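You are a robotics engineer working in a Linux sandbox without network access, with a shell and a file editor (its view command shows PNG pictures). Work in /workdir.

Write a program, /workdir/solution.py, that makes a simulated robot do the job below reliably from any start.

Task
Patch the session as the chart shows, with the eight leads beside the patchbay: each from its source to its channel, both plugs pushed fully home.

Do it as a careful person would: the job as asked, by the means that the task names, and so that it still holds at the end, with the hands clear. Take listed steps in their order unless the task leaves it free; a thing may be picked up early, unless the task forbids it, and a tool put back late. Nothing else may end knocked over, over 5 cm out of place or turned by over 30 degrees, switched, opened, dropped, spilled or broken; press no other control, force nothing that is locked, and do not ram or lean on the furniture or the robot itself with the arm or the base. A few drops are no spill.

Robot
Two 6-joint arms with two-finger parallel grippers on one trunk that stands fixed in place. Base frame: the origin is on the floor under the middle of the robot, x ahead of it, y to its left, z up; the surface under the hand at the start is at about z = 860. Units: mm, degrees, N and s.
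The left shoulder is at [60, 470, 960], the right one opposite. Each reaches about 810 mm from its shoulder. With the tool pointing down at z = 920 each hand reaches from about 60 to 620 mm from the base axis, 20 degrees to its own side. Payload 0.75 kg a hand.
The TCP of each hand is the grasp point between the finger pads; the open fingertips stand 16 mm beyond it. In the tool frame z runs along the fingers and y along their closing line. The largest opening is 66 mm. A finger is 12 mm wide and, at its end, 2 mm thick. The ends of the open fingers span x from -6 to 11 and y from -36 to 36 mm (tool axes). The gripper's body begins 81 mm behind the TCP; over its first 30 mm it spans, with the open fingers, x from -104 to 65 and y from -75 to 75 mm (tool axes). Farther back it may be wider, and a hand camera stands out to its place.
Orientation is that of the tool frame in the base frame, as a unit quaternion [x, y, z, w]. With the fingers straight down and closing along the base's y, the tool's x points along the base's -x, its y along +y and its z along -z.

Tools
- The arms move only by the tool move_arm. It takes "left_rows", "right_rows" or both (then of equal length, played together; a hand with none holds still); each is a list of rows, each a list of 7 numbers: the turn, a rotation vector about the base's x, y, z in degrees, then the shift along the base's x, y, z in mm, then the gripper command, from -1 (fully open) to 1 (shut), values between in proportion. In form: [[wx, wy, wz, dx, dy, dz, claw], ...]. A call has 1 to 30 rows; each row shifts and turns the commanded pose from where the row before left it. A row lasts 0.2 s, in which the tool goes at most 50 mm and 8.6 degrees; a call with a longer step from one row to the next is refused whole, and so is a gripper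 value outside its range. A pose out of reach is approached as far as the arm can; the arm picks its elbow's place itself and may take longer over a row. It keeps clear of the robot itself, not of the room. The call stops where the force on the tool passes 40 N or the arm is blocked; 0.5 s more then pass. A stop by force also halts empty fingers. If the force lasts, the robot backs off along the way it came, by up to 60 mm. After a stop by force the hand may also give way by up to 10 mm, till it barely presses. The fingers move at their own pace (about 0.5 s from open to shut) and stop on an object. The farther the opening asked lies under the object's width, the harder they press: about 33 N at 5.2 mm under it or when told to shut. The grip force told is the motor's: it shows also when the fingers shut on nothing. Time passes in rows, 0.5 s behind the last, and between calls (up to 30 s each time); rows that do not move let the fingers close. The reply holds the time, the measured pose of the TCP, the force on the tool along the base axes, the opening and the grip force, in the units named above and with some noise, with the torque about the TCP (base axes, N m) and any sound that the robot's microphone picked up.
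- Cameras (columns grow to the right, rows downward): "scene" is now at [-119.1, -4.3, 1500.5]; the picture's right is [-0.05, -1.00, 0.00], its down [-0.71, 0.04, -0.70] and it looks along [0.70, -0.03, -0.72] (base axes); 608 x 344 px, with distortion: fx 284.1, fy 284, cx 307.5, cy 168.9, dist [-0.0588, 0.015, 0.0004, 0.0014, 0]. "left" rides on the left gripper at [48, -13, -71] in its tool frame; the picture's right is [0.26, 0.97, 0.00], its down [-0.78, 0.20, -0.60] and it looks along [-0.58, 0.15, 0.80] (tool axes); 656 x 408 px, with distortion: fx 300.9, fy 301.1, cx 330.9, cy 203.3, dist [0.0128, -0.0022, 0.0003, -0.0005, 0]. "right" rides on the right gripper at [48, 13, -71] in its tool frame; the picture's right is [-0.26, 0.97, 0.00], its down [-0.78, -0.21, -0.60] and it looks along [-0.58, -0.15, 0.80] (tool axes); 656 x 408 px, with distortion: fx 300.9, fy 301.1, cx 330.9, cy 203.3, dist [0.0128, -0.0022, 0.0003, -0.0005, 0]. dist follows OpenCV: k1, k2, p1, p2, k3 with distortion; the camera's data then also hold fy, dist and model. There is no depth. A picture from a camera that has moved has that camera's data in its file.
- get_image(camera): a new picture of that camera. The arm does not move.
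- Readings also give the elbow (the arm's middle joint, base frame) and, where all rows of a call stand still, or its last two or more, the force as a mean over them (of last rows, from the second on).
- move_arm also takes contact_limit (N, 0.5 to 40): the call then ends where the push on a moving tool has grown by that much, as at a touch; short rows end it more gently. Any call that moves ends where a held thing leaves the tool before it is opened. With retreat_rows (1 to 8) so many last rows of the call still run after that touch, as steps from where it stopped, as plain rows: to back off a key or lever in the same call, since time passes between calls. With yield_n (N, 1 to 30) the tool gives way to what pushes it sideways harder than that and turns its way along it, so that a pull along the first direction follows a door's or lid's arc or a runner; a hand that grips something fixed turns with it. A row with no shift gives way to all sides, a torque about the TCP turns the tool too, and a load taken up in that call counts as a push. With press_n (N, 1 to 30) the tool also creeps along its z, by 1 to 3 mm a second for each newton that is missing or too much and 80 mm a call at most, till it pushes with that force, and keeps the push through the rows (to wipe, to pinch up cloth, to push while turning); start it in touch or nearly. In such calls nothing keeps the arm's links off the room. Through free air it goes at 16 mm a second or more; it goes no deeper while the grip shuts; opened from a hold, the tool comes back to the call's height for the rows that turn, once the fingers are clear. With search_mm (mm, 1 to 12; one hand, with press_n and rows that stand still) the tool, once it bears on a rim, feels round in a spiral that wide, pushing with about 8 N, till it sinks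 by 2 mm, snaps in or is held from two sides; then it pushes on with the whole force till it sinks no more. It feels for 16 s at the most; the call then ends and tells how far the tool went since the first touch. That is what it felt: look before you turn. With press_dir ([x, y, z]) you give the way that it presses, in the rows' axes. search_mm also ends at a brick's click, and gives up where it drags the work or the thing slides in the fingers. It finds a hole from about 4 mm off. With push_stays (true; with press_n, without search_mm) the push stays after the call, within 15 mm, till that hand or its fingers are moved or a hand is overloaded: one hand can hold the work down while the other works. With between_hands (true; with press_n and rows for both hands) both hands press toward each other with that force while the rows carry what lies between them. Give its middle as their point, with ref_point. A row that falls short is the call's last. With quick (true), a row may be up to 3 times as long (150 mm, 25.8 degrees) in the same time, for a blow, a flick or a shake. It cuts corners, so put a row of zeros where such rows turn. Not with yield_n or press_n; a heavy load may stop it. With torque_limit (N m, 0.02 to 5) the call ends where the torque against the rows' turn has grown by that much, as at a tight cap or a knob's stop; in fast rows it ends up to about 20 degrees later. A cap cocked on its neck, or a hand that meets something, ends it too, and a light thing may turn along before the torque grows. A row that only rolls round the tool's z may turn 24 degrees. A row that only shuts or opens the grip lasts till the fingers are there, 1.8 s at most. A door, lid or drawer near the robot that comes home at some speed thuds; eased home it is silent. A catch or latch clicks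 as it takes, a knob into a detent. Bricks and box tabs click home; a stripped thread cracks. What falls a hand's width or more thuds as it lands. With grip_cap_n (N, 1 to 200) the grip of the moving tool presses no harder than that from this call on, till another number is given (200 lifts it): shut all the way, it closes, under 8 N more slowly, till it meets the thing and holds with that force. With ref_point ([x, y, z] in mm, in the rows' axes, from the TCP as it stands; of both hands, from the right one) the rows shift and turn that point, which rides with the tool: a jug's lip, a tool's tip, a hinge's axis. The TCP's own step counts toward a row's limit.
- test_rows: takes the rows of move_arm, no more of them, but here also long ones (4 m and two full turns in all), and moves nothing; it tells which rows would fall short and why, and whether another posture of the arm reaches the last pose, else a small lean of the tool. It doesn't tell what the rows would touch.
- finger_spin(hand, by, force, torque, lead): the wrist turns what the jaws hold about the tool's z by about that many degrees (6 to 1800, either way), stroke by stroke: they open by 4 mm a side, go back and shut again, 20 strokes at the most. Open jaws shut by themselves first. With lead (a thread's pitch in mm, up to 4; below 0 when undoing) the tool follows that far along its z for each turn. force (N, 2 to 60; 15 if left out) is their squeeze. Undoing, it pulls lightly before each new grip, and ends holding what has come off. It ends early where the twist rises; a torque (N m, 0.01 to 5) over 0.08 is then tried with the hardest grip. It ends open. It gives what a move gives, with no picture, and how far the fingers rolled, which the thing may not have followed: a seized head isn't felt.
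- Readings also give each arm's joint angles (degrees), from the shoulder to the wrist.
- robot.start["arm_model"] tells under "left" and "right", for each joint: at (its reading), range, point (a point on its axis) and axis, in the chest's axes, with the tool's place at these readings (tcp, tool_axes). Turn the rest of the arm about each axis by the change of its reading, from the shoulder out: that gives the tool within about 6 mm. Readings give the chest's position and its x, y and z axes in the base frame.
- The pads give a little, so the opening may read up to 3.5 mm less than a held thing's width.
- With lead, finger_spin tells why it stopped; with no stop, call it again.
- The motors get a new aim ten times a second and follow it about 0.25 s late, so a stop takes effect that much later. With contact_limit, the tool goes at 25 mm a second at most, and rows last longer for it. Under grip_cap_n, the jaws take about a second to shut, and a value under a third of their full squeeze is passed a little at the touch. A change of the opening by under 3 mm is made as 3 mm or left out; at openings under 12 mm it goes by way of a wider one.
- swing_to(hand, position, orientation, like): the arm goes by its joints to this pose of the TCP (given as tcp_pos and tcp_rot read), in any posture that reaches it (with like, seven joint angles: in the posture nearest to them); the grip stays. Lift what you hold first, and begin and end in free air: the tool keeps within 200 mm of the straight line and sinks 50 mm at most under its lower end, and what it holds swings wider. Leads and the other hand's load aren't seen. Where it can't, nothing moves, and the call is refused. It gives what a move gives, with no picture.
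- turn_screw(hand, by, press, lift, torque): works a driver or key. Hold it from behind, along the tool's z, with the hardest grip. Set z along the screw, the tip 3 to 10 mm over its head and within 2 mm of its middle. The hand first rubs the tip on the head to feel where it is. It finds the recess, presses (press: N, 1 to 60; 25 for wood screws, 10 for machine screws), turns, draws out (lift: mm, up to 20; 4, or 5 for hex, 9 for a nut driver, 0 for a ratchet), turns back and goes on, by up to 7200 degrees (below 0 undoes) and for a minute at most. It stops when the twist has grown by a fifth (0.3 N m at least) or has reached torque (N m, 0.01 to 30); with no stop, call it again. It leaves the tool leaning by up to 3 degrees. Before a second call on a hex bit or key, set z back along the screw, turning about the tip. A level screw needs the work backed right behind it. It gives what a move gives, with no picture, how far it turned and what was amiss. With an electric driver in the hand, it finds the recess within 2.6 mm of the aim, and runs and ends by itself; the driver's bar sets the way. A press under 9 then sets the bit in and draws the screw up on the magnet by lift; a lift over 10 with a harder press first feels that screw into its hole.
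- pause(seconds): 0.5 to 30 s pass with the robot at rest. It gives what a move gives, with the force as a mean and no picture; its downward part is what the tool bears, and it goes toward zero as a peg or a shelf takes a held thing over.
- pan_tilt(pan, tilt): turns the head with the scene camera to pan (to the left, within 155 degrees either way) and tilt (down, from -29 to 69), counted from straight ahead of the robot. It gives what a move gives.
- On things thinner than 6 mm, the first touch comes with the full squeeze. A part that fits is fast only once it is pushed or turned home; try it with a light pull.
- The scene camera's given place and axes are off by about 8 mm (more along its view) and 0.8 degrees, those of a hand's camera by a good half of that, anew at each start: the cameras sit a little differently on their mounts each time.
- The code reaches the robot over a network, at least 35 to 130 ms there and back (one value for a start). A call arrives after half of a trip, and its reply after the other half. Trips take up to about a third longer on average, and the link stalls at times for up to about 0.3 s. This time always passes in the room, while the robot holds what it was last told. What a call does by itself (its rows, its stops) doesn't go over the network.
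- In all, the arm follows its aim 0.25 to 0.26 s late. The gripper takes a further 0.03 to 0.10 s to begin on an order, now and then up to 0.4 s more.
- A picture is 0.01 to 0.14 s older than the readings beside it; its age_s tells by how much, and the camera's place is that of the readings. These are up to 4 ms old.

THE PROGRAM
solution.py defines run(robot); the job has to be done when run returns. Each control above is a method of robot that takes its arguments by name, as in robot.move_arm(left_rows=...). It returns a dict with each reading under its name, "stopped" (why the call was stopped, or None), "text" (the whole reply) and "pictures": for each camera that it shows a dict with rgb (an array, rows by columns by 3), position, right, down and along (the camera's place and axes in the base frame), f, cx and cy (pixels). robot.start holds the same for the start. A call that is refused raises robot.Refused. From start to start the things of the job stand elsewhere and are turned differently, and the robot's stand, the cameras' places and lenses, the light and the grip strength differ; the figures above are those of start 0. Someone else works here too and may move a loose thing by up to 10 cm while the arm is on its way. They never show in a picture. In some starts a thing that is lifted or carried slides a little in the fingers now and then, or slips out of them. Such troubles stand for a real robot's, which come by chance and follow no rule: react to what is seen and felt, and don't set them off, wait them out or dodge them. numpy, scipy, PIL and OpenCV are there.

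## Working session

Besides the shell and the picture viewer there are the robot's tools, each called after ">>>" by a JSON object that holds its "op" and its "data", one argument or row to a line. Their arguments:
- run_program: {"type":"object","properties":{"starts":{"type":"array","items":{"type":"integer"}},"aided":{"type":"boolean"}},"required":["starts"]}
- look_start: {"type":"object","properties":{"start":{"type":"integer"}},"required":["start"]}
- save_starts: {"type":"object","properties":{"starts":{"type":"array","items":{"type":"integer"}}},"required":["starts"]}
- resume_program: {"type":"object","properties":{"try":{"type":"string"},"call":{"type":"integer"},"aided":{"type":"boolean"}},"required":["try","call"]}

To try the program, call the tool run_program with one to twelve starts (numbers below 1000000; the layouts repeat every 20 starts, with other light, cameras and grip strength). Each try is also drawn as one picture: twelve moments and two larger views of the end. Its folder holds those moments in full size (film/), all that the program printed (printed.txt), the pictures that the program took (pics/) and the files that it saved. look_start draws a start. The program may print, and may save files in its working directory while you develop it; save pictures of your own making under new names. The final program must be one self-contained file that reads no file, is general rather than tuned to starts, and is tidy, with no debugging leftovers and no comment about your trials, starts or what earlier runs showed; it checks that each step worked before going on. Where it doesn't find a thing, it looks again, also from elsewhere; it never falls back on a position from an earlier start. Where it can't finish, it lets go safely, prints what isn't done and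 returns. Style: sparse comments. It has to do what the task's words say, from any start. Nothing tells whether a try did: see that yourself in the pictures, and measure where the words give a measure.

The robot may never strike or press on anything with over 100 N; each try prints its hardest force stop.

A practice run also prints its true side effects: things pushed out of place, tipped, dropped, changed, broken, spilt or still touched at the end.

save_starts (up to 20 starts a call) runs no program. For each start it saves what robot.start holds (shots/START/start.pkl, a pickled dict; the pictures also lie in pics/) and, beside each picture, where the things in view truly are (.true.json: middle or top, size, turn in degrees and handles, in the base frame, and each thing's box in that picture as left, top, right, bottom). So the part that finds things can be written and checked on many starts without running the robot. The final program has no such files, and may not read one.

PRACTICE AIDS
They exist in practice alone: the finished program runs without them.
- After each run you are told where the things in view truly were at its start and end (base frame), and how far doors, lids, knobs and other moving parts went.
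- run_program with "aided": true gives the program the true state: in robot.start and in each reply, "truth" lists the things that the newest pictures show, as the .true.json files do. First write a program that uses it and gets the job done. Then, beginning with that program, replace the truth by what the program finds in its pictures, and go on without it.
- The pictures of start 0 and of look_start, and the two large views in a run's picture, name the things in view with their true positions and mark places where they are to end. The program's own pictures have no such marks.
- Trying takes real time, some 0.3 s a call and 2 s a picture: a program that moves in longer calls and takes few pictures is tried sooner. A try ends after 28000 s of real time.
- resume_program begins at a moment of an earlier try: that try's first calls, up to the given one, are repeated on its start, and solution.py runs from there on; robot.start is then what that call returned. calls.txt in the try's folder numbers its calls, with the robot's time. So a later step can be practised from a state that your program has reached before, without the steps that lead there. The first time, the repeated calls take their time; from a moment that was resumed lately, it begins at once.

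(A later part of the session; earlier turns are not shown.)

```bash
cd /workdir && sed -n 1,360p src/p6_job.py
```

```text
class Job:
    def __init__(self, robot):
        self.robot = robot
        self.hands = {1: Hand(robot, "left"), -1: Hand(robot, "right")}
        self.loose = {colour: [] for colour in CHART}
        self.seated, self.proud, self.reach, self.sides = {}, {}, {}, {}
        self.caught, self.stalls, self.effort = set(), dict.fromkeys(JACKS, 0), 24
        self.bay, self.setbacks = None, 0

    def standing(self, colour):
        return [key for key in self.seated if self.seated[key] == colour]

    def done(self, colour):
        return all(self.seated.get(key) == colour and not self.proud[key] for key in goals_of(colour))

    def anchor(self, colour, but=None):
        return next((jack(*key) for key in self.standing(colour) if key != but), None)

    def disturb(self, colour, but=None, more=()):
        """From here on, the places of the lead's loose plugs are mere guesses."""
        places = [*more, *(plug.middle for plug in self.loose[colour] if plug is not but)]
        self.loose[colour] = [Plug(np.r_[place[:2], floor_at(place) + RADIUS], -EX, 0.0) for place in places]

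    def clearance(self, place, axes, gap, but=None):
        """Distance of the hand from what it could hit, for one pose or many. The fingertips may slide along a wall."""
        points = place[..., None, :] + hand_points(gap) @ np.swapaxes(axes, -1, -2)
        rods = [(jack(*key), jack(*key) + UP * (height + self.proud[key]), radius)
                for key in self.seated if key is not but for height, radius in ((28, RADIUS), (42, 4))]
        for plug in sum(self.loose.values(), []):
            if plug is not but and np.linalg.norm(place - plug.middle, axis=-1).min() < 120:
                rods += [(plug.middle - 10 * plug.axis, plug.middle + 15 * plug.axis, RADIUS), (plug.middle, tip_of(plug), 2)]
        back = max(200, but.middle[0] + 80) if isinstance(but, Plug) else 200
        rooms = np.min([outside_fixtures(points, back)] + [outside_rod(points, *rod) for rod in rods], 0)
        return (rooms + np.interp(hand_points(gap)[:, 2], (-30, 4), (0, 6))).min(-1)

    def liked(self):
        """A turn of the hand that differs from try to try, so that what failed isn't just repeated."""
        return (0, 30, -30)[self.setbacks % 3]

    def nearest_hand(self, spot):
        return min(self.hands.values(), key=lambda hand: np.linalg.norm(hand.shoulder() - spot) - hand.side * spot[1])

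    def use(self, hand):
        """Takes the other hand out of the way."""
        other = self.hands[-hand.side]
        if other.side * other.pose()[0][1] < 290:
            self.rest(other)
        return hand

    def rest(self, hand):
        hand.rise(150)
        hand.go(hand.within_reach(np.array([-50, hand.side * 350, 170]), upright(hand.side * 140)), pace=48)

    def scene(self):
        return View(self.robot.get_image(camera="scene")["pictures"]["scene"])

    def bay_has_moved(self):
        if self.bay is None:
            return True
        view, (origin, yaw, _) = self.scene(), self.bay
        note("log", "bay", *find_bay(view), find_bay(view, origin, [yaw], (12, 12))[2])  #DEV
        return find_bay(view)[2] > max(find_bay(view, origin, [yaw - 2, yaw, yaw + 2], (12, 12))[2] + 0.1, 0.4)

    def look(self, hand):
        view = hand.look()
        if hand.marks < 6 and self.bay_has_moved():
            raise Trouble("the patchbay has moved")
        return view

    def set_out(self):
        """Finds the patchbay, sets each hand's readings right by it, and looks for the leads."""
        for hand in self.hands.values():
            hand.rise(150)
            hand.go((hand.shoulder() + about_z(-15 * hand.side) @ [210, 0, 150], upright(180)), gap=OPEN)
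        for pan in (25, -25, 0, 0):
            bay = find_bay(self.scene())
            note("log", "bay", *bay)  #DEV
            if bay[2] > 0.28:
                break
            self.robot.pan_tilt(pan=pan, tilt=48)
        else:
            raise Trouble("the patchbay is not to be seen")
        self.loose = {colour: [] for colour in CHART}
        for hand in self.hands.values():
            hand.expect_bay(*bay[:2])
            self.calibrate(hand)
            for distance in (275, 430):
                self.survey(hand, np.array([10, hand.side * distance, -43]), CHART)
        self.reach = {key: {side for side, hand in self.hands.items() if self.stance(hand, key, gripped(GRIP_ANGLE - 2), swings=np.zeros(1)) is not None}
                      for key in JACKS}
        self.bay = bay
        for colour, plugs in sorted(self.loose.items(), key=lambda item: not item[1]):
            emptier = -1 if sum(np.sign(list(self.sides.values()))) > 0 else 1
            self.sides[colour] = np.mean([plug.middle[1] for plug in plugs]) if plugs else self.sides.get(colour, 400 * emptier)

    def calibrate(self, hand):
        views = [hand.snap()]
        for bearing in (180, 150, 210):
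            hand.go(hand.within_reach(np.array([-30, hand.side * 300, 140]), upright(bearing, -15)))
            views.append(hand.snap())
            shift = mount_shift([view.at(hand.mount.place, hand.mount.axes) for view in views], hand.gap)
            note("log", "mount", shift)  #DEV
            if shift is not None:
                hand.mount_shift = shift
                break
        for distance, height, bearing in ((160, 135, 80), (130, 170, 100), (190, 150, 60)):
            hand.go(hand.within_reach(np.array([-20, hand.side * distance, height]), upright(hand.side * bearing, -10)))
            view = hand.look(anew=True)
            if hand.marks:
                hand.white = hand.white + white_of(view)
                return
        raise Trouble("a hand's camera doesn't find the patchbay")

    def survey(self, hand, spot, colours, bearing=180):
        options = []
        for swing, lean in product(range(-120, 121, 30), (-15, 5)):
            axes = upright(bearing + swing, lean)
            place = spot - axes @ [-24, 0, 150]
            options.append((abs(swing - self.liked()) / 30 + (lean > 0) + max(25 - self.clearance(place, axes, OPEN), 0), place, axes))
        for _, place, axes in sorted(options, key=lambda option: option[0]):
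            if hand.joints_for(place, axes) is not None:
                hand.go(*hand.over_cords(place, axes), (place, axes), gap=OPEN, pace=48)
                return self.sight(hand.look(), colours, spot, 230)
        return []

    def sight(self, view, colours, around, within):
        """Notes the loose plugs that a view shows, and returns them."""
        def is_standing(plug, colour):
            ray = unit(plug.middle - view.place)
            return any(outside_rod(plug.middle, jack(*key), jack(*key) + UP * TIP, 10) < 0 or self.seated[key] == colour
                       and np.linalg.norm(np.cross(self.expected(key).middle - view.place, ray)) < 13 for key in self.seated)

        def confirmed(plug, colour):
            alike = [old.quality for old in self.loose[colour] if np.linalg.norm(plug.middle - old.middle) < 14 and plug.axis @ old.axis > 0.9]
            return plug._replace(quality=max([plug.quality] + alike))

        seen = []
        for colour in colours:
            fresh = [confirmed(plug, colour) for plug in loose_plugs(view, colour, around, within)]
            fresh = [plug for plug in fresh if plug.quality > SURE and not is_standing(plug, colour)]
            note("plugs", view, colour, fresh)  #DEV
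            old = [plug for plug in self.loose[colour]
                   if all(np.linalg.norm(plug.middle - new.middle) > 18 for new in fresh)]
            self.loose[colour] = (fresh + old)[:2 - len(self.standing(colour))]
            seen += [plug for plug in self.loose[colour] if any(plug is new for new in fresh)]
        return seen

    def find(self, colour):
        """The loose plugs of a lead, the one to be taken first ahead. Where it has been handled, they are looked for anew."""
        known, standing = self.loose[colour], self.standing(colour)
        if sum(plug.quality > SURE for plug in known) < 2:
            guess = max((plug.middle for plug in known), key=lambda middle: abs(middle[1]), default=np.array([0, self.sides[colour], -43]))
            for key in standing:
                away = (guess - jack(*key)) * [1, 1, 0]
                guess = guess - unit(away + 1e-6) * max(np.linalg.norm(away) - 210, 0)
            spots = [np.array([x, y, RADIUS + floor_at([x, y])]) for x in (-60, 100) for y in range(-480, 481, 120) if x < 0 or abs(y) > 200]
            spots = [spot for spot in spots if all(np.linalg.norm(spot - jack(*key)) < 280 for key in standing)]
            spots = [guess] + sorted(spots, key=lambda spot: np.linalg.norm(spot - guess))
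            for spot in spots[:3] if standing else spots:
                hand = self.use(self.nearest_hand(spot))
                if self.survey(hand, spot, [colour], hand.side * 120):
                    break
            self.loose[colour] = [plug for plug in self.loose[colour] if plug.quality > SURE]
        cramped = any(abs(plug.middle[1]) < 240 for plug in self.loose[colour])
        return sorted(self.loose[colour], key=lambda plug: abs(plug.middle[1]), reverse=not cramped)

    def grasp(self, hand, plug):
        """The tool's pose and opening for a loose plug, chosen to keep clear of what is around it, or None."""
        level, options = unit(np.cross(plug.axis + 1e-3 * EX, UP)), []
        level = unit(np.cross(np.cross(plug.axis, level), plug.axis))
        for angle, roll, skew in product((28, 40, 55, 65, 73, 81, 90, 100, 108), range(-180, 180, 10), (0, -12, 12)):
            axes = tool_axes(plug.axis, turn(plug.axis * np.radians(roll)) @ level, angle)
            slant = np.degrees(np.arccos(np.clip(-axes[2, 2], -1, 1)))
            if slant < 50:
                cost = 0.06 * angle + 1.5 * (angle > 30) + (slant / 25) ** 2 + 4 * abs(axes[2, 1]) + 0.2 * abs(skew)
                options.append((cost, axes @ about_z(skew)))
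        if not options:
            return None
        costs, axes = (np.array(part) for part in zip(*options))
        costs, choices = costs + min(self.setbacks, 3) * np.sin(axes[:, :2, 0] @ about_z(100 * self.setbacks)[0, :2] * 3), []
        for gap in (30, 22):
            corners = plug.middle + (hand_points(gap)[:8] - PAD) @ axes.swapaxes(1, 2)
            short = np.clip((floor_at(plug.middle) - corners[..., 2]).max(1), 0, None) / -axes[:, 2, 2]
            places = plug.middle - axes @ PAD - axes[..., 2] * short[:, None]
            room = np.min([self.clearance(places - axes[..., 2] * back, axes, gap, plug) for back in (0, 12, 30, 55)], 0)
            total = costs + 0.3 * (30 - gap) + np.clip(10 - room, 0, None) + 0.5 * short + 3 * np.clip(short - 4, 0, None)
            choices += [choice for choice in zip(total, room, places, axes, [gap] * len(axes)) if choice[1] > 5.5 - 0.8 * self.setbacks]
        for cost, room, place, axes, gap in sorted(choices, key=lambda choice: choice[0])[:300]:
            if all(hand.joints_for(place - axes[:, 2] * back, axes) is not None for back in (0, 30, 55)):
                note("log", "grasp", cost, room, gap, np.degrees(np.arccos(np.clip([axes[:, 2] @ plug.axis, -axes[2, 2]], -1, 1))))  #DEV
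                return place, axes, gap
        return None

    def pick(self, hand, colour, plug, grasp):
        for _ in range(2):
            place, axes, gap = grasp
            hover = hand.within_reach(place - axes[:, 2] * 55 + axes[:, 0] * 20 * (axes[:, 0] @ plug.axis) ** 2, axes)
            wide = next((wide for wide in (OPEN, 50) if self.clearance(*hover, wide, plug) > 8), 36)
            above = hand.within_reach(np.r_[hover[0][:2], max(hover[0][2] + 40, 85)], axes)
            hand.go(*hand.over_cords(*above), above, hover, gap=wide)
            seen = self.sight(hand.look(), [colour], plug.middle, 70)
            if not seen:
                self.disturb(colour)
                raise Trouble("a plug is not where it was")
            before, plug = plug, min(seen, key=lambda other: np.linalg.norm(other.middle - plug.middle))
            grasp = self.grasp(hand, plug)
            if grasp is None:
                raise Trouble("a plug can't be gripped where it lies")
            if np.linalg.norm(plug.middle - before.middle) < 25 and np.linalg.norm(turn_of(grasp[1] @ axes.T)) < 0.45:
                break
        place, axes, gap = grasp
        self.disturb(colour, but=plug)
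        hand.go(*[(place - axes[:, 2] * back, axes) for back in (50, 42, 28, 22, 14)], gap=gap, pace=14)
        hand.settle(place - UP, axes, matter=(1, 1, 0))
        hand.grip(0)
        hand.hold(plug, self.anchor(colour))
        place, axes = hand.pose()
        rises = (20, max(40, (40 if floor_at(plug.middle) else 85) - place[2]))
        hand.ease(*[hand.within_reach(place + unit(UP - axes[:, 2]) * rise, axes) for rise in rises], touching=True)
        self.inspect(hand, colour, 4, 8)

    def rake(self, hand, plug):
        """Draws a plug that leaves the fingers no room into the open, with the shut fingertips. Tells whether it could."""
        shaft = np.r_[(plug.middle + plug.axis * (COLLAR + 8))[:2], floor_at(plug.middle) + 2.5]
        away = unit(np.cross(plug.axis + 1e-3 * EX, UP))
        away *= np.sign(away @ (plug.middle - EX * 120))
        stroke = away * np.clip((shaft[0] + 85) / max(-away[0], 0.01), 12, 34)
        bearings = sorted(heading(away) + np.array([90, -90]), key=lambda bearing: abs(wrap(bearing - hand.inward(shaft))))
        for behind, tilt, bearing in product((11, 8, 6, 4), (18, 28), bearings):
            axes = turn(np.cross(UP, away) * np.radians(tilt)) @ upright(bearing)
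            start = shaft - away * behind - axes @ [5.5, 0, 16]
            places = start + np.array([UP * 110, UP * 45, UP * 14, 0 * UP, stroke, stroke + UP * 50])
            rooms = [self.clearance(place, axes, 0, plug) for place in places]
            if min(rooms[:4]) > 6.5 and min(rooms) > 0 and all(hand.joints_for(place, axes) is not None for place in places):
                break
        else:
            return False
        note("log", "RAKE", behind, tilt, bearing, np.array(rooms))  #DEV
        above, near, over, down, end, clear = [(place, axes) for place in places]
        self.use(hand).go(*hand.over_cords(*above), above, near, gap=0)
        hand.look()
        hand.settle(*over)
        hand.go(down, down, end, end, clear, pace=12)
        return True

    def inspect(self, hand, colour, slide, swing):
        """Measures anew how the plug sits in the fingers, if need be with the hand turned aside. Returns the view."""
        for aside in (25, -50, 25):
            if not hand.holds():
                raise Trouble("the plug has slipped out")
            seen = hand.look()
            view = seen.within(*hand.pose())
            held = held_plug(view, colour, hand.held, slide, swing)
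            sure = held.quality > (0.2 if np.linalg.norm(tip_of(held) - tip_of(hand.held)) < 1.5 * slide else 0.33)
            if held.quality < 0.4:
                other = max((held_plug(view, colour, gripped(angle), 7, 20) for angle in (-20, 20, 60, 100)), key=lambda plug: plug.quality)
                if other.quality > max(held.quality + 0.04, 0.33):
                    held, sure = other, True
            note("held", hand, view, colour, held)  #DEV
            if sure:
                hand.held = held
                return seen
            place, axes = hand.pose()
            hand.go(hand.within_reach(place + UP * 12, about_z(aside) @ axes))
        self.lay_down(hand, colour)
        raise Trouble("the plug can't be seen in the fingers")

    def lay_down(self, hand, colour):
        """Puts the held plug on the desk beside the patchbay, or as near to there as its cord allows."""
        spot, axes = np.array([-10, hand.side * 235, 45]), upright(hand.side * 120, -10)
        for key in self.standing(colour):
            if np.linalg.norm((spot - jack(*key))[:2]) > SPAN + 20:
                spot, axes = np.array([-90, jack(*key)[1] + hand.side * 100, 45]), upright(hand.side * 90)
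        with suppress(Snag):
            hand.ease(*hand.over_panel(spot, axes), hand.within_reach(spot, axes))
        place, axes = hand.pose()
        lowest = floor_at(hand.tip()) + RADIUS + max(-(axes @ tip_of(hand.held))[2], 15)
        places = [np.r_[place[:2], height] for height in np.arange(lowest, place[2], 8)]
        place = next((low for low in places if self.clearance(low, axes, 24) > 2), place)
        hand.go(hand.within_reach(place, axes))
        hand.grip(24, grip_cap_n=200)
        hand.held = None
        self.disturb(colour, more=[place])
        hand.withdraw()

    def straighten(self, hand, colour, key, goal):
        """Swings the plug toward the line of the fingers, by its tip against a side of the patchbay. Tells whether it could."""
        held, anchors, options = hand.held, [jack(*key) + UP * 50 for key in self.standing(colour)], []
        leans = {max(hand_angle(held) + dip - 90, 0): dip for dip in (0, 10, 20, 30)}
        for (x, y, bearing), z, lean in product(wall_spots(), (-32, -22), leans):
            poses = pivoting(held, np.array([x, y, z]), bearing, lean, goal)
            place, axes = poses[0]
            room = self.clearance(*map(np.array, zip(*poses)), 12).min()
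            boot = place + axes @ (held.middle + held.axis * (BOOT - 12))
            stretch = max((np.linalg.norm(boot - anchor) for anchor in anchors), default=0)
            cost = ((30 - leans[lean]) / 12) ** 2 + 0.6 * max(7 - room, 0) + 0.08 * (z + 32) + 0.5 * (bearing % 90 > 0)
            cost += np.linalg.norm(place - hand.pose()[0]) / 100 + np.linalg.norm(place - jack(*key)) / 200
            cost += max(stretch - 220, 0) / 8 if anchors else 2 * (abs(bearing) < 45)
            if room > -1 and stretch < 250:
                options.append((cost, room, leans[lean], poses, about_z(bearing) @ -EX))
        for cost, room, dip, poses, out in sorted(options, key=lambda option: option[0]):
            (place, axes), (last, last_axes) = poses[0], poses[-1]
            before = [(place + out * 22 + UP * 60, axes), (place + out * 20 + UP * 10, axes), (place + out * 18, axes)]
            after = [(last, last_axes), (last, last_axes), (last + out * 12 + UP * 5, last_axes), (last + out * 14 + UP * 45, last_axes)]
            if all(hand.joints_for(*pose) is not None for pose in before[:1] + poses[::3] + after[-1:]):
                break
        else:
            return False
        note("log", "pivot", cost, room, dip, place + axes @ tip_of(held), goal)  #DEV
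        hand.ease(*hand.over_panel(*before[0]), *before)
        hand.go(*poses, pace=10, grip_cap_n=10)
        hand.held = gripped(goal + 7, held.middle)
        hand.go(*after[:-1], touching=True, pace=25, grip_cap_n=200)
        hand.ease(after[-1])
        self.inspect(hand, colour, 4, 12)
        return True

    def stance(self, hand, key, held, anchor=None, swings=np.arange(-60, 61, 10)):
        """The bearing from which the hand holds a plug upright in a jack, clear of the plugs around it, or None."""
        target, coils, sweeps = jack(*key), 0 * swings, 0 * swings
        bearings = hand.inward(target) + swings
        if anchor is not None:
            coils = wound(anchor, target, upright(hand.inward(target))) - swings
            coils, sweeps = hand.winding_to(target, swings) if hand.held else (wrap(coils), sweeps)
        rooms = np.array([self.clearance(*poised(held, bearing, target - UP * HOME_DEPTH), 24, key) for bearing in bearings])
        costs = 0.05 * np.abs(swings - self.liked()) + np.clip(10 - rooms, 0, None)
        costs += 0.07 * np.clip(np.abs(coils) - 125, 0, None) + 0.01 * np.abs(sweeps)
        for bearing in bearings[np.argsort(costs)]:
            if all(hand.joints_for(*poised(held, bearing, target + UP * z)) is not None for z in (25, -36)):
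                return bearing
        return None

    def detour(self, hand, colour, target, bearing):
        """Points on the way to a jack that keep the cord from falling behind the patchbay or winding round the hand."""
        here = hand.pose()[0]
        if hand.anchor is None:
            trails = any(plug.middle[0] > -20 for plug in self.loose[colour])
            return [np.array([-120, hand.side * 205, 0])] * bool(trails and hand.side * here[1] > 160)
        first, sweep = heading(here - hand.anchor), hand.winding_to(target, bearing - hand.inward(target))[1]
        note("log", "wound", hand.wound, *hand.winding_to(target, bearing - hand.inward(target)), "swing", bearing - hand.inward(target))  #DEV
        shares = np.linspace(0, 1, int(abs(sweep) / 75) + 2)[1:-1] if abs(sweep) > 130 else []
        return [hand.anchor + about_z(first + sweep * share) @ EX * 58 for share in shares]

    def carry(self, hand, colour, target, bearing):
        """Takes the held plug to just over a jack, no higher than the plugs on the way ask."""
        here, way = hand.tip(), self.detour(hand, colour, target, bearing)
        crowded = any(outside_rod(jack(*key), here * [1, 1, 0], target * [1, 1, 0] + 1e-3, 55) < 0 for key in self.seated)
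        high = bool(crowded and np.linalg.norm((here - target)[:2]) > 15 or way and self.seated)
        place, axes = hand.pose()
        height = hand.headroom(target) if high else 25
        poses = [(place + UP * (height - 10 - here[2]), axes)] * bool(here[2] < height - 15)
        tips = [np.r_[point[:2], 75] for point in way] + [target + UP * height] * high + [target + UP * 24]
        poses += [poised(hand.held, bearing, tip) for tip in tips]
        hand.ease(*[hand.within_reach(*pose) for pose in poses])

    def insert(self, hand, colour, key, bearing, regripped=False):
        """Sets the held plug into a jack. In its goal it is pushed home at once, unless the cord may have been drawn round it."""
        target, is_goal = jack(*key), key in goals_of(colour)
```

```bash
cd /workdir && sed -n 361,703p src/p6_job.py
```

```text
        def at(z, aside=0):
            return poised(hand.held, bearing, target + aside + UP * z)

        self.carry(hand, colour, target, bearing)
        views = [self.inspect(hand, colour, 3, 6)]
        note("log", "   now wound", hand.wound)  #DEV
        if not ANGLES[0] < hand_angle(hand.held) < ANGLES[1] + 5:
            raise Trouble("the plug sits askew in the fingers")
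        if is_goal and self.stalls[key]:
            self.clear_jack(hand, key, at)
            views = []
        self.enter(hand, colour, key, at, views)
        self.seated[key], self.proud[key] = colour, max(HOME_DEPTH + hand.tip()[2], 5)
        if is_goal and not (regripped or self.stalls[key] or abs(hand.wound) > 115):
            self.bear_down(hand, key, *at(-HOME_DEPTH))
            if 0 < self.proud[key] < 6:
                self.draw_out(hand, key)
                raise Trouble("something lies under the plug")
        else:
            hand.go(hand.pose(), touching=True)
        self.let_go(hand)

    def leeway(self, hand, at, step):
        """As much of a step aside from a jack as there is room for."""
        for share in (1, 0.8, 0.6, 0.4):
            part = step * share * min(1, 21 / max(abs(step[1]), 1))
            if self.clearance(*at(1, part), 12) > 4 and all(hand.joints_for(*at(z, part)) is not None for z in (1, 9)):
                return part
        return 0 * step

    def clear_jack(self, hand, key, at):
        """Lifts the plug out of any loop, brings it down beside the jack and pushes the cords away all round with its tip."""
        count, height = self.stalls[key], hand.headroom(jack(*key))
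        beside = self.leeway(hand, at, EX * np.sign(jack(*key)[0]) * (22 if count % 2 else -22))
        hand.ease(*[hand.within_reach(*pose) for pose in (at(height), at(height, beside), at(24, beside), at(9, beside))])
        self.look(hand)
        rays = [self.leeway(hand, at, about_z(60 * k + 30 * count) @ EX * 27) for k in range(6)]
        note("log", "   star", beside, np.array(rays)[:, :2].ravel())  #DEV
        hand.go(at(1.5, beside), *[at(1.5, step) for ray in rays for step in (0, ray, ray)], at(9, rays[-1]), pace=14)

    def enter(self, hand, colour, key, at, views):
        """Feeds the plug into the jack by sight, short of the catch. Cords beside its goal are swept off first."""
        target, sweeps, before = jack(*key), [24, 32] * (key in goals_of(colour)), np.zeros(3)
        hand.go(at(9), pace=10)
        for _ in range(11):
            views.append(self.look(hand))
            held = held_plug(views[-1].within(*hand.pose()), colour, hand.held, 2, 4)
            note("log", "   refit", tip_of(held) - tip_of(hand.held), held.quality, hand.marks)  #DEV
            if held.quality > 0.33 and np.linalg.norm(tip_of(held) - tip_of(hand.held)) > 1.8:
                hand.held = held
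            off = hand.tip() - target
            note("tip", hand, colour, key)  #DEV
            if off[2] < -4 and np.linalg.norm(off[:2]) < 4:
                return hand.go(at(-PARKED_DEPTH), pace=5, push=7, touching=True)
            self.mind_tether(hand, target, off, before)
            cord = self.cord_in_the_way(views, target) if sweeps else None
            views, before, sweeps = [], off, sweeps if cord else []
            if cord:
                start, end = (self.leeway(hand, at, cord[0] * far) for far in (min(cord[1] - 10, -4), sweeps.pop(0)))
                hand.go(at(7, start), at(1, start), at(1, end), at(9, end), at(9), pace=8)
            elif off[2] > 6 or np.linalg.norm(off[:2]) > 1.6:
                hand.go(at(3.5), pace=10, touching=off[2] < 1)
            else:
                hand.go(at(-9), pace=7)
        raise Trouble("the plug doesn't enter")

    def mind_tether(self, hand, target, off, before):
        """Gives in where the plug is held back the same way twice running, and bars the jacks that are as far."""
        if min(np.linalg.norm(off[:2]), np.linalg.norm(before[:2])) > 4.5 and unit(off[:2]) @ unit(before[:2]) > 0.7:
            back, (place, axes) = unit(off * [1, 1, 0]), hand.pose()
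            hand.barred |= {key for key in JACKS if (jack(*key) - target) @ back < 20}
            hand.go(hand.within_reach(place + back * 20 + UP * 15, axes), touching=True)
            raise Trouble("the plug is held back")

    def cord_in_the_way(self, views, target):
        """The way from a jack to a cord that would get under the plug's collar, and its distance, or None."""
        cords = [cord_beside(view, target, set(self.seated.values())) for view in views]
        note("log", "   cords", [(round(cord[0], 2), round(heading(cord[1])), float(cord[2])) for cord in cords])  #DEV
        cords = [cord for cord in cords if cord[0] > (0.3 if self.setbacks else 0.45) and cord[2] < 11.5]
        return max(cords, key=lambda cord: cord[0])[1:] if cords else None

    def let_go(self, hand):
        hand.held = None
        hand.grip(24)
        hand.withdraw()

    def expected(self, key):
        return Plug(jack(*key) + UP * (COLLAR + self.proud[key]), -UP, 0.0)

    def gauge(self, view, key, tolerance=2.2, sure=0.25):
        """The plug in a jack as a view shows it, or else as it was left. Notes how far it stands proud."""
        plug = standing_plug(view, self.seated[key], jack(*key))
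        note("standing", view, self.seated[key], key, plug)  #DEV
        height = plug.middle[2] - SEATED_HEIGHT
        if plug.quality < sure:
            return self.expected(key)
        self.proud[key] = 0 if key in self.caught and height < tolerance else max(height, DOUBTED)
        return plug

    def hover(self, hand, key):
        """Brings the open fingers over a standing plug. Returns the plug and the tool's axes for it."""
        held = gripped(GRIP_ANGLE, PAD)
        bearing = self.stance(hand, key, held, self.anchor(self.seated[key], key))
        if bearing is None:
            self.reach[key] = self.reach[key] - {hand.side} or {-hand.side}
            raise Trouble("a jack is out of reach")
        place, axes = poised(held, bearing, jack(*key) - UP * PARKED_DEPTH)
        near = hand.within_reach(place - axes[:, 2] * 50, axes)
        above = hand.within_reach(np.r_[near[0][:2], 140], axes)
        detour = [*hand.over_cords(*above), above] if np.linalg.norm(hand.pose()[0] - near[0]) > 55 else []
        hand.go(*detour, near, gap=28, pace=48)
        return self.gauge(self.look(hand), key), axes

    def close_at(self, hand, place, axes):
        hand.go((place - axes[:, 2] * 22, axes), (place - axes[:, 2] * 12, axes), gap=28, pace=14)
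        hand.settle(place, axes)
        hand.grip(0)

    def pull(self, hand, key):
        """Takes a plug out of the jack in which it stands."""
        plug, axes = self.hover(hand, key)
        self.close_at(hand, plug.middle - axes @ PAD, axes)
        if hand.gap < 6 and not plug.quality:
            self.disturb(self.seated.pop(key), more=[plug.middle])
        hand.hold(plug, self.anchor(self.seated.get(key), key))
        self.draw_out(hand, key)

    def draw_out(self, hand, key):
        """Draws the held plug straight up out of its jack. One that holds so fast as to lift the patchbay is home."""
        (place, axes), heard = hand.pose(), hand.heard
        hand.go((place + UP * 9, axes), pace=4, push=-11 if self.proud[key] < 8 else -3, touching=True)
        hand.go((place + UP * 20, axes), pace=6, push=-3, touching=True)
        if hand.force[2] < -16:
            hand.go((place, axes), pace=5, touching=True)
            self.proud[key] *= key not in self.caught
            self.let_go(hand)
            raise Trouble("a plug doesn't come out")
        hand.heard = heard
        self.caught.discard(key)
        del self.seated[key]
        hand.ease(hand.within_reach(place + UP * 44, axes), touching=True)

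    def press(self, colour):
        """Pushes a standing plug home: the fingers shut on its boot and bear on its body. One that won't go is taken out."""
        key, hand = min(((key, self.hands[side]) for key in self.standing(colour) if self.proud[key] for side in self.reach[key]),
                        key=lambda pair: np.linalg.norm(pair[1].pose()[0] - jack(*pair[0])))
        plug, axes = self.hover(self.use(hand), key)
        if not self.proud[key]:
            return hand.withdraw()
        self.close_at(hand, plug.middle - axes @ BEYOND + UP * 4, axes)
        note("log", "closed at", hand.pose()[0] + hand.pose()[1] @ BEYOND - plug.middle, "gap", hand.gap)  #DEV
        self.bear_down(hand, key, jack(*key) + UP * COLLAR - axes @ BEYOND, axes)
        self.let_go(hand)
        if self.proud[key]:
            self.pull(hand, key)
            raise Trouble("the plug doesn't go home")

    def bear_down(self, hand, key, home, axes):
        """Rocks a plug down, harder each time, till it snaps home or stalls just short of that."""
        snaps, push, enough = hand.heard.count("snap"), 16, min(self.effort + 2 * self.stalls[key], 33)
        for _ in range(7):
            aim = home + UP * max(hand.pose()[0][2] - home[2] - 10, -3)
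            try:
                hand.go(*[(aim + 1.5 * step, axes) for step in (EX, EY, -EX, -EY, 0)], pace=10, push=push, touching=True)
                felt, whole = hand.force[2], np.linalg.norm(hand.force)
            except Trouble:
                felt = whole = 43
            view, off, snapped = hand.look(), hand.pose()[0] - home, hand.heard.count("snap") > snaps
            if snapped:
                self.caught.add(key)
            self.proud[key] = 0 if key in self.caught else max(off[2] + 2, 2)
            self.gauge(view, key, 1.2 if push > 24 else 2.2, 0.3 if snapped else 0.2)
            note("log", "   pushed", off, round(push), round(felt), snapped, self.proud[key])  #DEV
            if snapped or off[2] < -9 or felt > enough and self.proud[key] < 6:
                break
            wanted = enough + (2 if self.proud[key] < 6 else 7)
            push = min(push + np.clip(min(wanted - felt, 36 - whole), -10, 7), 34)
        if felt > enough and self.proud[key] < 0.8:
            self.caught.add(key)
            self.proud[key] = 0
        if self.proud[key]:
            self.stalls[key] += 1
            self.effort += 0 if self.caught else 1
        hand.go(hand.pose(), touching=True)

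    def tow(self, colour):
        """Draws a lead onto the desk by its standing plug, so that the loose one comes to lie in the open."""
        key = self.standing(colour)[0]
        hand = self.use(min((self.hands[side] for side in self.reach[key]), key=lambda hand: -hand.side * self.sides[colour]))
        self.pull(hand, key)
        way = [np.r_[jack(*key)[:2], 190], (-20, hand.side * 300, 190), (-20, hand.side * 420, 90), (-10, hand.side * 400, 10)]
        poses = [hand.within_reach(*poised(hand.held, hand.inward(np.array(tip)), np.array(tip))) for tip in way]
        self.sides[colour], self.loose[colour] = hand.side * 300, []
        hand.ease(*poses)
        self.inspect(hand, colour, 4, 10)

    def place(self, hand, colour):
        """Sets the held plug into the next jack of the lead's route."""
        goal = GRIP_ANGLE - 8
        while way := route(colour, hand.side, self.seated, self.reach, hand.barred)[1]:
            note("log", "route", way)  #DEV
            key, angle = way[len(self.standing(colour))][0], hand_angle(hand.held)
            if ANGLES[0] < angle < ANGLES[1]:
                bearing = self.stance(hand, key, hand.held, hand.anchor)
                if bearing is not None:
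                    return self.insert(hand, colour, key, bearing)
                hand.barred.add(key)
            elif ANGLES[1] <= angle < 118 and goal > 5 and self.straighten(hand, colour, key, goal):
                goal -= 6
            else:
                break
        self.lay_down(hand, colour)
        raise Trouble("the plug has to be gripped anew")

    def shift(self, colour):
        """Takes a plug that stands in a spare jack on to its goal."""
        standing, goals, moves = self.standing(colour), goals_of(colour), []
        for key, (goal, other_goal) in product(standing, (goals, goals[::-1])):
            if key not in goals and goal not in self.seated and self.reach[key] & self.reach[goal]:
                other = next((other for other in standing if other != key), other_goal)
                cost = winding([(key, goal), (other, other_goal)]) + 3 * max(np.linalg.norm(jack(*goal) - jack(*other)) - SPAN, 0)
                moves.append((cost + 300 * (not self.reach[other] & self.reach[other_goal]), key, goal))
        if not moves:
            raise Trouble("a goal is taken or out of reach")
        _, key, goal = min(moves)
        hand = self.use(min((self.hands[side] for side in self.reach[key] & self.reach[goal]),
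                            key=lambda hand: np.linalg.norm(hand.shoulder() - jack(*goal))))
        self.pull(hand, key)
        bearing = self.stance(hand, goal, hand.held, hand.anchor)
        if bearing is None:
            self.reach[goal] = self.reach[goal] - {hand.side} or {-hand.side}
            raise Trouble("a jack is out of reach")
        self.insert(hand, colour, goal, bearing, regripped=True)

    def advance(self, colour):
        """Moves one plug of the lead a stage on."""
        standing = self.standing(colour)
        for hand in self.hands.values():
            if hand.held:
                return self.place(hand, colour)
        if len(standing) == 2:
            return self.press(colour) if set(standing) == set(goals_of(colour)) else self.shift(colour)
        plugs = self.find(colour)
        for plug in plugs:
            hand = self.nearest_hand(plug.middle)
            if route(colour, hand.side, self.seated, self.reach)[1] is None:
                return self.tow(colour) if set(standing) & set(goals_of(colour)) else self.shift(colour)
            grasp = self.grasp(hand, plug)
            if grasp:
                return self.pick(self.use(hand), colour, plug, grasp)
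        if self.setbacks < 7 and any(self.rake(self.nearest_hand(plug.middle), plug) for plug in plugs):
            self.setbacks += 1
            return self.disturb(colour)
        if not standing:
            self.disturb(colour)
            raise Trouble("no plug of the lead can be gripped")
        self.tow(colour)

    def recover(self, colour, snagged):
        """Gets the hands clear after a step that failed. Where the patchbay may have moved, it has to be found anew."""
        for hand in self.hands.values():
            with suppress(Trouble):
                if hand.held and not hand.holds():
                    hand.held = None
                    self.disturb(colour, more=[hand.pose()[0]])
                if hand.gap < 20:
                    hand.grip(0 if hand.held else 26, grip_cap_n=200)
                if not snagged:
                    hand.rise(90)
        if snagged or self.bay_has_moved():
            self.empty_hands(colour)
            self.bay = None

    def empty_hands(self, colour):
        for hand in self.hands.values():
            if hand.held:
                with suppress(Trouble):
                    self.lay_down(hand, colour)
            if hand.gap < 20:
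                hand.held = None
                hand.grip(26, grip_cap_n=200)

    def patch(self, colour):
        self.setbacks = 0
        for _ in range(24):
            if self.done(colour) or self.setbacks > 9:
                break
            try:
                if self.bay is None:
                    self.set_out()
                self.advance(colour)
            except Trouble as trouble:
                note("log", "TROUBLE", trouble)  #DEV
                self.setbacks += 1
                self.recover(colour, isinstance(trouble, Snag))
            note("point", colour, self.proud and {key[0][0] + str(key[1]): self.seated[key][:2] + str(round(self.proud[key])) for key in self.seated})  #DEV
        self.empty_hands(colour)

    def review(self):
        """Looks the patchbay over. If a plug was heard to come out, those that can't be seen are put down for another push."""
        unsure = {key for key in self.seated if not self.proud[key]}
        for y in (114, 38, -38, -114):
            place = np.array([-95, y, 105])
            hand = self.use(self.nearest_hand(place))
            pose = hand.within_reach(place, upright(180, 10))
            hand.go(*hand.over_cords(*pose), pose, gap=OPEN, pace=48)
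            view = hand.look()
            unsure -= {key for key in unsure if abs(jack(*key)[1] - y) < 100 and self.gauge(view, key, 2.6, 0.3).quality}
        note("log", "unsure", unsure)  #DEV
        if any("pop" in hand.heard for hand in self.hands.values()):
            self.proud.update(dict.fromkeys(unsure, DOUBTED))

    def work(self):
        self.set_out()
        order = working_order(self.sides, self.reach)
        note("log", "order", order, {side: "".join(key[0][0] + str(key[1]) for key in JACKS if side in self.reach[key]) for side in (1, -1)})  #DEV
        note("point", "start")  #DEV
        self.patch_all(order)

    def patch_all(self, order):
        for lap in range(3):
            for colour in order:
                if not self.done(colour):
                    if self.bay_has_moved():
                        self.bay = None
                    self.patch(colour)
            if lap == 0:
                with suppress(Trouble):
                    self.review()


def run(robot):
    job = Job(robot)
    try:
        job.work()
    except Trouble as trouble:
        print("Stopped:", trouble)
    for hand in job.hands.values():
        with suppress(Trouble):
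            job.rest(hand)
    left = [colour for colour in CHART if not job.done(colour)]
    print("Not patched: " + ", ".join(left) if left else "All eight leads are patched.")
```

```bash
cd /workdir && cat d_tail.py sm.sh ev.sh lg.sh vw.sh; cat dev.py | head -80; ls; ls runs | tail -30
```

```text
import os, pickle, time, traceback
np.set_printoptions(precision=1, suppress=True, linewidth=220)
class Dev:
    troubles=0; most=99; until=1e9; log=None; calls=[]; n=0; robot=None; recs=[]; last=None; truth=None; job=None; clock=0; t0=time.time()
def dlog(*a):
    if Dev.log is None: Dev.log=open('log.txt','w'); os.makedirs('im',exist_ok=True)
    print(f'[{Dev.n} {Dev.clock:.0f}]',*[round(float(x),2) if isinstance(x,float) else x for x in a],file=Dev.log,flush=True)
class Spy:
    def __init__(s,robot): s._r=robot; s.start=robot.start; s.Refused=robot.Refused
    def __getattr__(s,k):
        f=getattr(s._r,k)
        def call(**kw):
            r=f(**kw); Dev.n+=1; Dev.clock=r.get('clock',Dev.clock)
            if Dev.clock>Dev.until: raise RuntimeError('out of time')
            Dev.calls.append((Dev.n,k,kw,{a:b for a,b in r.items() if a not in('pictures','text')}))
            if k=='get_image':
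                c=kw['camera']; p=r['pictures'][c]; Dev.last=f'im/{Dev.n:04d}_{c[0]}.png'
                cv2.imwrite(Dev.last,p['rgb'][...,::-1]); T=r.get('truth'); Dev.truth=T['things'] if isinstance(T,dict) else T
            elif k=='move_arm':
                h='left' if 'left_rows' in kw else 'right'
                dlog('mv',h[0],len(kw[h+'_rows']),{a:b for a,b in kw.items() if 'rows' not in a and a!='press_dir'} or '',np.array(r[h+'_tcp_pos']),'F',np.array(r[h+'_contact_force']),'gap',r[h+'_finger_gap'],r[h+'_grip_force'],r['stopped'] or '',r.get('heard') or '',r.get(f'the {h} tool went since the first touch') or '')
            return r
        return call
def rec(kind,view,**kw):
    Dev.recs.append(dict(kind=kind,file=Dev.last,pic={k:v for k,v in view.picture.items() if k!='rgb'},place=view.place,axes=view.axes,white=Dev.job.hands[1 if Dev.last[-5]=='l' else -1].white,truth=Dev.truth,**kw))
def note(kind,*a):
    if kind=='log':
        dlog(*a)
        if a[0]=='TROUBLE':
            Dev.troubles+=1
            if Dev.troubles>=Dev.most: raise RuntimeError('enough troubles')
    elif kind=='path':
        h,path=a
        if Dev.job:
            c=[Dev.job.clearance(*h.pose(q),h.gap) for q in path]
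            if min(c)<3: dlog('   tight',np.array(c).round())
    elif kind=='look':
        h,prior,view,reach,fit=a
        if fit: dlog('   look',h.name[0],h.pose()[0],'marks',fit[2:],'reach',reach,'moved',view.place-prior.place)
        rec('look',view,pose=h.pose(),hand=h.name,prior=(prior.place,prior.axes),seated=dict(Dev.job.seated))
    elif kind=='plugs':
        view,c,P=a
        if P: dlog('   plugs',c,[(p.middle.round(),round(heading(p.axis)),round(np.degrees(np.arcsin(p.axis[2]))),round(float(p.quality),2)) for p in P])
    elif kind=='held':
        h,view,c,p=a; place,axes=h.pose()
        dlog('   held',p.middle,'angle',hand_angle(p),'side',float(np.degrees(p.axis[1])),'q',float(p.quality),'tip',place+axes@(p.middle+p.axis*TIP),[((h.frame()[1].T@(t['centre']-h.frame()[0])).round().astype(int).tolist(),t['tilt']) for t in Dev.truth or [] if t['name']==c+' patch plug'])
        rec('held',view,colour=c,pose=(place,axes),plug=tuple(p),hand=h.name)
    elif kind=='standing':
        view,c,key,p=a; o,F,_=Dev.job.hands[1 if Dev.last[-5]=='l' else -1].frame(); T=[t for t in Dev.truth or [] if t['name']==c+' patch plug']
        t=min(T,key=lambda t:np.linalg.norm(t['centre']-(o+F@jack(*key)))) if T else None
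        dlog('   standing',c,key,p.middle-jack(*key)-UP*COLLAR,np.degrees(p.axis[:2]),'q',float(p.quality),t and (t['centre'],t['tilt']))
        rec('standing',view,colour=c,key=key,plug=tuple(p))
    elif kind=='tip':
        h,c,key=a; p,A=h.pose(); H=h.held or gripped(GRIP_ANGLE,BEYOND); o,F,_=h.frame(); T=[t for t in Dev.truth or [] if t['name']==c+' patch plug']
        t=min(T,key=lambda t:np.linalg.norm(t['centre']-(o+F@p))) if T else None
        dlog('T',key,'tip',p+A@tip_of(H)-jack(*key),'lean',np.degrees((A@H.axis)[:2]),t and (t['centre'],t['tilt']))
    elif kind=='point':
        job=Dev.job; state=dict(job.__dict__,robot=None,hands={k:dict(h.__dict__,robot=None,chain=None,mount=(h.mount.place,h.mount.axes)) for k,h in job.hands.items()})
        def plain(x):
            if isinstance(x,Plug): return ('Plug',)+tuple(x)
            if isinstance(x,dict): return {k:plain(v) for k,v in x.items()}
            if isinstance(x,list): return [plain(v) for v in x]
            return x
        pickle.dump((Dev.n,plain(state)),open(f'ck_{Dev.n:04d}.pkl','wb')); dlog('== point',*a); pickle.dump(Dev.recs,open('recs.pkl','wb'))
def dev_job(robot,resume=None):
    spy=Spy(robot)
    if resume:
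        folder=resume.rsplit('/',1)[0]
        spy.start=pickle.load(open(f'/workdir/runs/{folder}/start.pkl','rb'))
    pickle.dump(dict(spy.start),open('start.pkl','wb'))
    job=Dev.job=Job(spy)
    if resume:
        def full(x):
            if isinstance(x,tuple) and x and isinstance(x[0],str) and x[0]=='Plug': return Plug(*x[1:])
            if isinstance(x,dict): return {k:full(v) for k,v in x.items()}
            if isinstance(x,list): return [full(v) for v in x]
            return x
        Dev.n,state=pickle.load(open(f'/workdir/runs/{resume}.pkl','rb')); state=full(state)
        for k,h in job.hands.items(): h.__dict__.update({a:b for a,b in state['hands'][k].items() if a not in('robot','chain','mount')})
        job.__dict__.update({a:b for a,b in state.items() if a not in('robot','hands')})
    return job
def dev_run(robot,f,resume=None):
    try: f(dev_job(robot,resume))
    except Exception: dlog(traceback.format_exc()); print(traceback.format_exc()[-600:])
    finally: pickle.dump(Dev.recs,open('recs.pkl','wb')); pickle.dump(Dev.calls,open('calls.pkl','wb')); dlog('real',time.time()-Dev.t0)
#!/bin/bash
# sm.sh run : troubles, snags and finished leads
awk '/TROUBLE|SNAG|CAUGHT|order|unsure|real/ {print} /== point/ { if ($5!=c) {print $1,$2,"LEAD",$5; c=$5} last=$0 } END {print last}' runs/$1/log.txt | tr -d "'" | sed 's/  */ /g; s/TROUBLE/!/' | cut -c1-${W:-230} | paste -sd' ' | fold -w 4000
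#!/bin/bash
# ev.sh run from to : events only
X="look\|refit\|tight\|cords\| mv \|bay \| T (\|standing\|picked at\|mount" W=${W:-150} ./lg.sh $1 $2 $3 | sed 's/== point \([a-z]*\) {.*, \(.*, .*\)}/== \1 \2/; s/ side [-0-9.]*//; s/ \[(\[\([^]]*\)\], \([0-9]*\)), (\[\([^]]*\)\], \([0-9]*\))\]/ T \1 \2 | \3 \4/'
#!/bin/bash
# lg.sh run [from call] [to call] : compact log
awk -v a=${2:-0} -v b=${3:-99999} '{n=substr($1,2)+0; if (n>=a && n<=b) print}' runs/$1/log.txt | grep -v "${X:-look\|refit}" | sed 's/array(//g; s/  */ /g; s/(right hand)//; s/(left hand)//; s/(the readings.*//; s/grip_cap_n/cap/; s/channel/C/g; s/source/S/g' | tr -d "'" | cut -c1-${W:-170}
#!/bin/bash
# vw.sh run from to [step] [cols] [scale]: montage of hand pictures
d=runs/$1/im; f=$(ls $d | awk -v a=$2 -v b=$3 -v s=${4:-1} '{n=substr($1,1,4)+0; if(n>=a&&n<=b&&$1!~/_s/){ if(k++%s==0) print "'$d'/"$1}}'); python3 mg.py v/a.png ${5:-4} ${6:-0.68} $f
import glob, json, pickle, time, sys
exec(''.join(open(f).read() for f in sorted(glob.glob('/workdir/src/p*.py'))))
def note(*a): pass
np.set_printoptions(precision=2, suppress=True, linewidth=200)
def load(png):
    j=json.load(open(png[:-4]+'.json')); j['rgb']=cv2.imread(png)[...,::-1].copy(); return j
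def start(s): return pickle.load(open(f'/workdir/shots/{s}/start.pkl','rb'))
def logpics(run):
    out=[]
    for e in pickle.load(open(f'/workdir/runs/{run}/log.pkl','rb')):
        if 'img' in e:
            e['pic']['rgb']=cv2.imread(f'/workdir/runs/{run}/'+e['img'])[...,::-1].copy(); out.append(e)
    return out
def tile(ims,cols,path='v/a.png'):
    H=max(i.shape[0] for i in ims); W=max(i.shape[1] for i in ims)
    ims=[np.pad(i,((0,H-i.shape[0]),(0,W-i.shape[1]),(0,0))) for i in ims]
    while len(ims)%cols: ims.append(ims[0]*0)
    cv2.imwrite(path,np.vstack([np.hstack(ims[i:i+cols]) for i in range(0,len(ims),cols)])[...,::-1])
def dot(im,u,c=(0,255,0),r=2): cv2.circle(im,(int(round(u[0]*16)),int(round(u[1]*16))),int(r*16),c,1,cv2.LINE_AA,4)
def draw_plug(im,v,m,a,k=1,c=(0,255,0),off=(0,0)):
    spots=plug_outline((m-v.place)@a>0,False)[0]; M=PlugMatcher.__new__(PlugMatcher); M.view=v
    for u in M.pixels(np.r_[m,a][None],spots[:len(spots)//2])[0]: dot(im,(u-off+.5)*k-.5,c,0.6)
def crop_plug(v,p,text='',size=(130,170),k=2,gamma=.7):
    u=np.round(v.project(p.middle+p.axis*12)); off=u-np.array(size)//2
    im=cv2.warpAffine(v.rgb,np.array([[k,0,(-off[0]+.5)*k-.5],[0,k,(-off[1]+.5)*k-.5]]),(int(size[0]*k),int(size[1]*k)),flags=cv2.INTER_CUBIC)
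    im=(255*(im/255.)**gamma).astype(np.uint8); draw_plug(im,v,p.middle,p.axis,k,off=off); cv2.putText(im,text,(2,13),0,.45,(255,255,255),1); return im
def recs(run):
    R=pickle.load(open(f'/workdir/runs/{run}/recs.pkl','rb'))
    for r in R:
        def view(r=r):
            return View(dict(r['pic'],rgb=cv2.imread(f'/workdir/runs/{run}/'+r['file'])[...,::-1].copy()),r.get('white',(.09,-.1))).at(r['place'],r['axes'])
        r['view']=view
    return R
bays.pkl
col.pkl
crop.py
d_tail.py
dev.py
e.py
ed1.py
ev.sh
geo.py
ins.pkl
kin.py
lg.sh
mg.py
mk.py
mock.py
mock2.py
mont.py
pics
reg.pkl
runs
sh.py
shots
sm.sh
solution.py
src
src_014
src_016
src_017
src_018
src_old
start0
sub.py
t1.py
t10.py
t11.py
t12.py
t13.py
t14.py
t15.py
t16.py
t17.py
t18.py
t19.py
t2.py
t20.py
t21.py
t22.py
t23.py
t24.py
t25.py
t26.py
t27.py
t28.py
t29.py
t3.py
t30.py
t31.py
t32.py
t33.py
t34.py
t35.py
t36.py
t37.py
t38.py
t39.py
t4.py
t40.py
t41.py
t42.py
t43.py
t44.py
t45.py
t5.py
t6.py
t7.py
t8.py
t9.py
tr.py
v
vw.sh
xlib.py
011_start12
011_start3
012_start0
012_start1
012_start12
012_start3
013_start0
013_start1
013_start7
013_start8
014_start0
014_start1
014_start7
014_start8
015_start10
015_start11
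015_start2
015_start5
016_start10
016_start13
016_start2
016_start5
017_start21
017_start22
017_start28
017_start33
018_start43
018_start46
018_start49
018_start55
```

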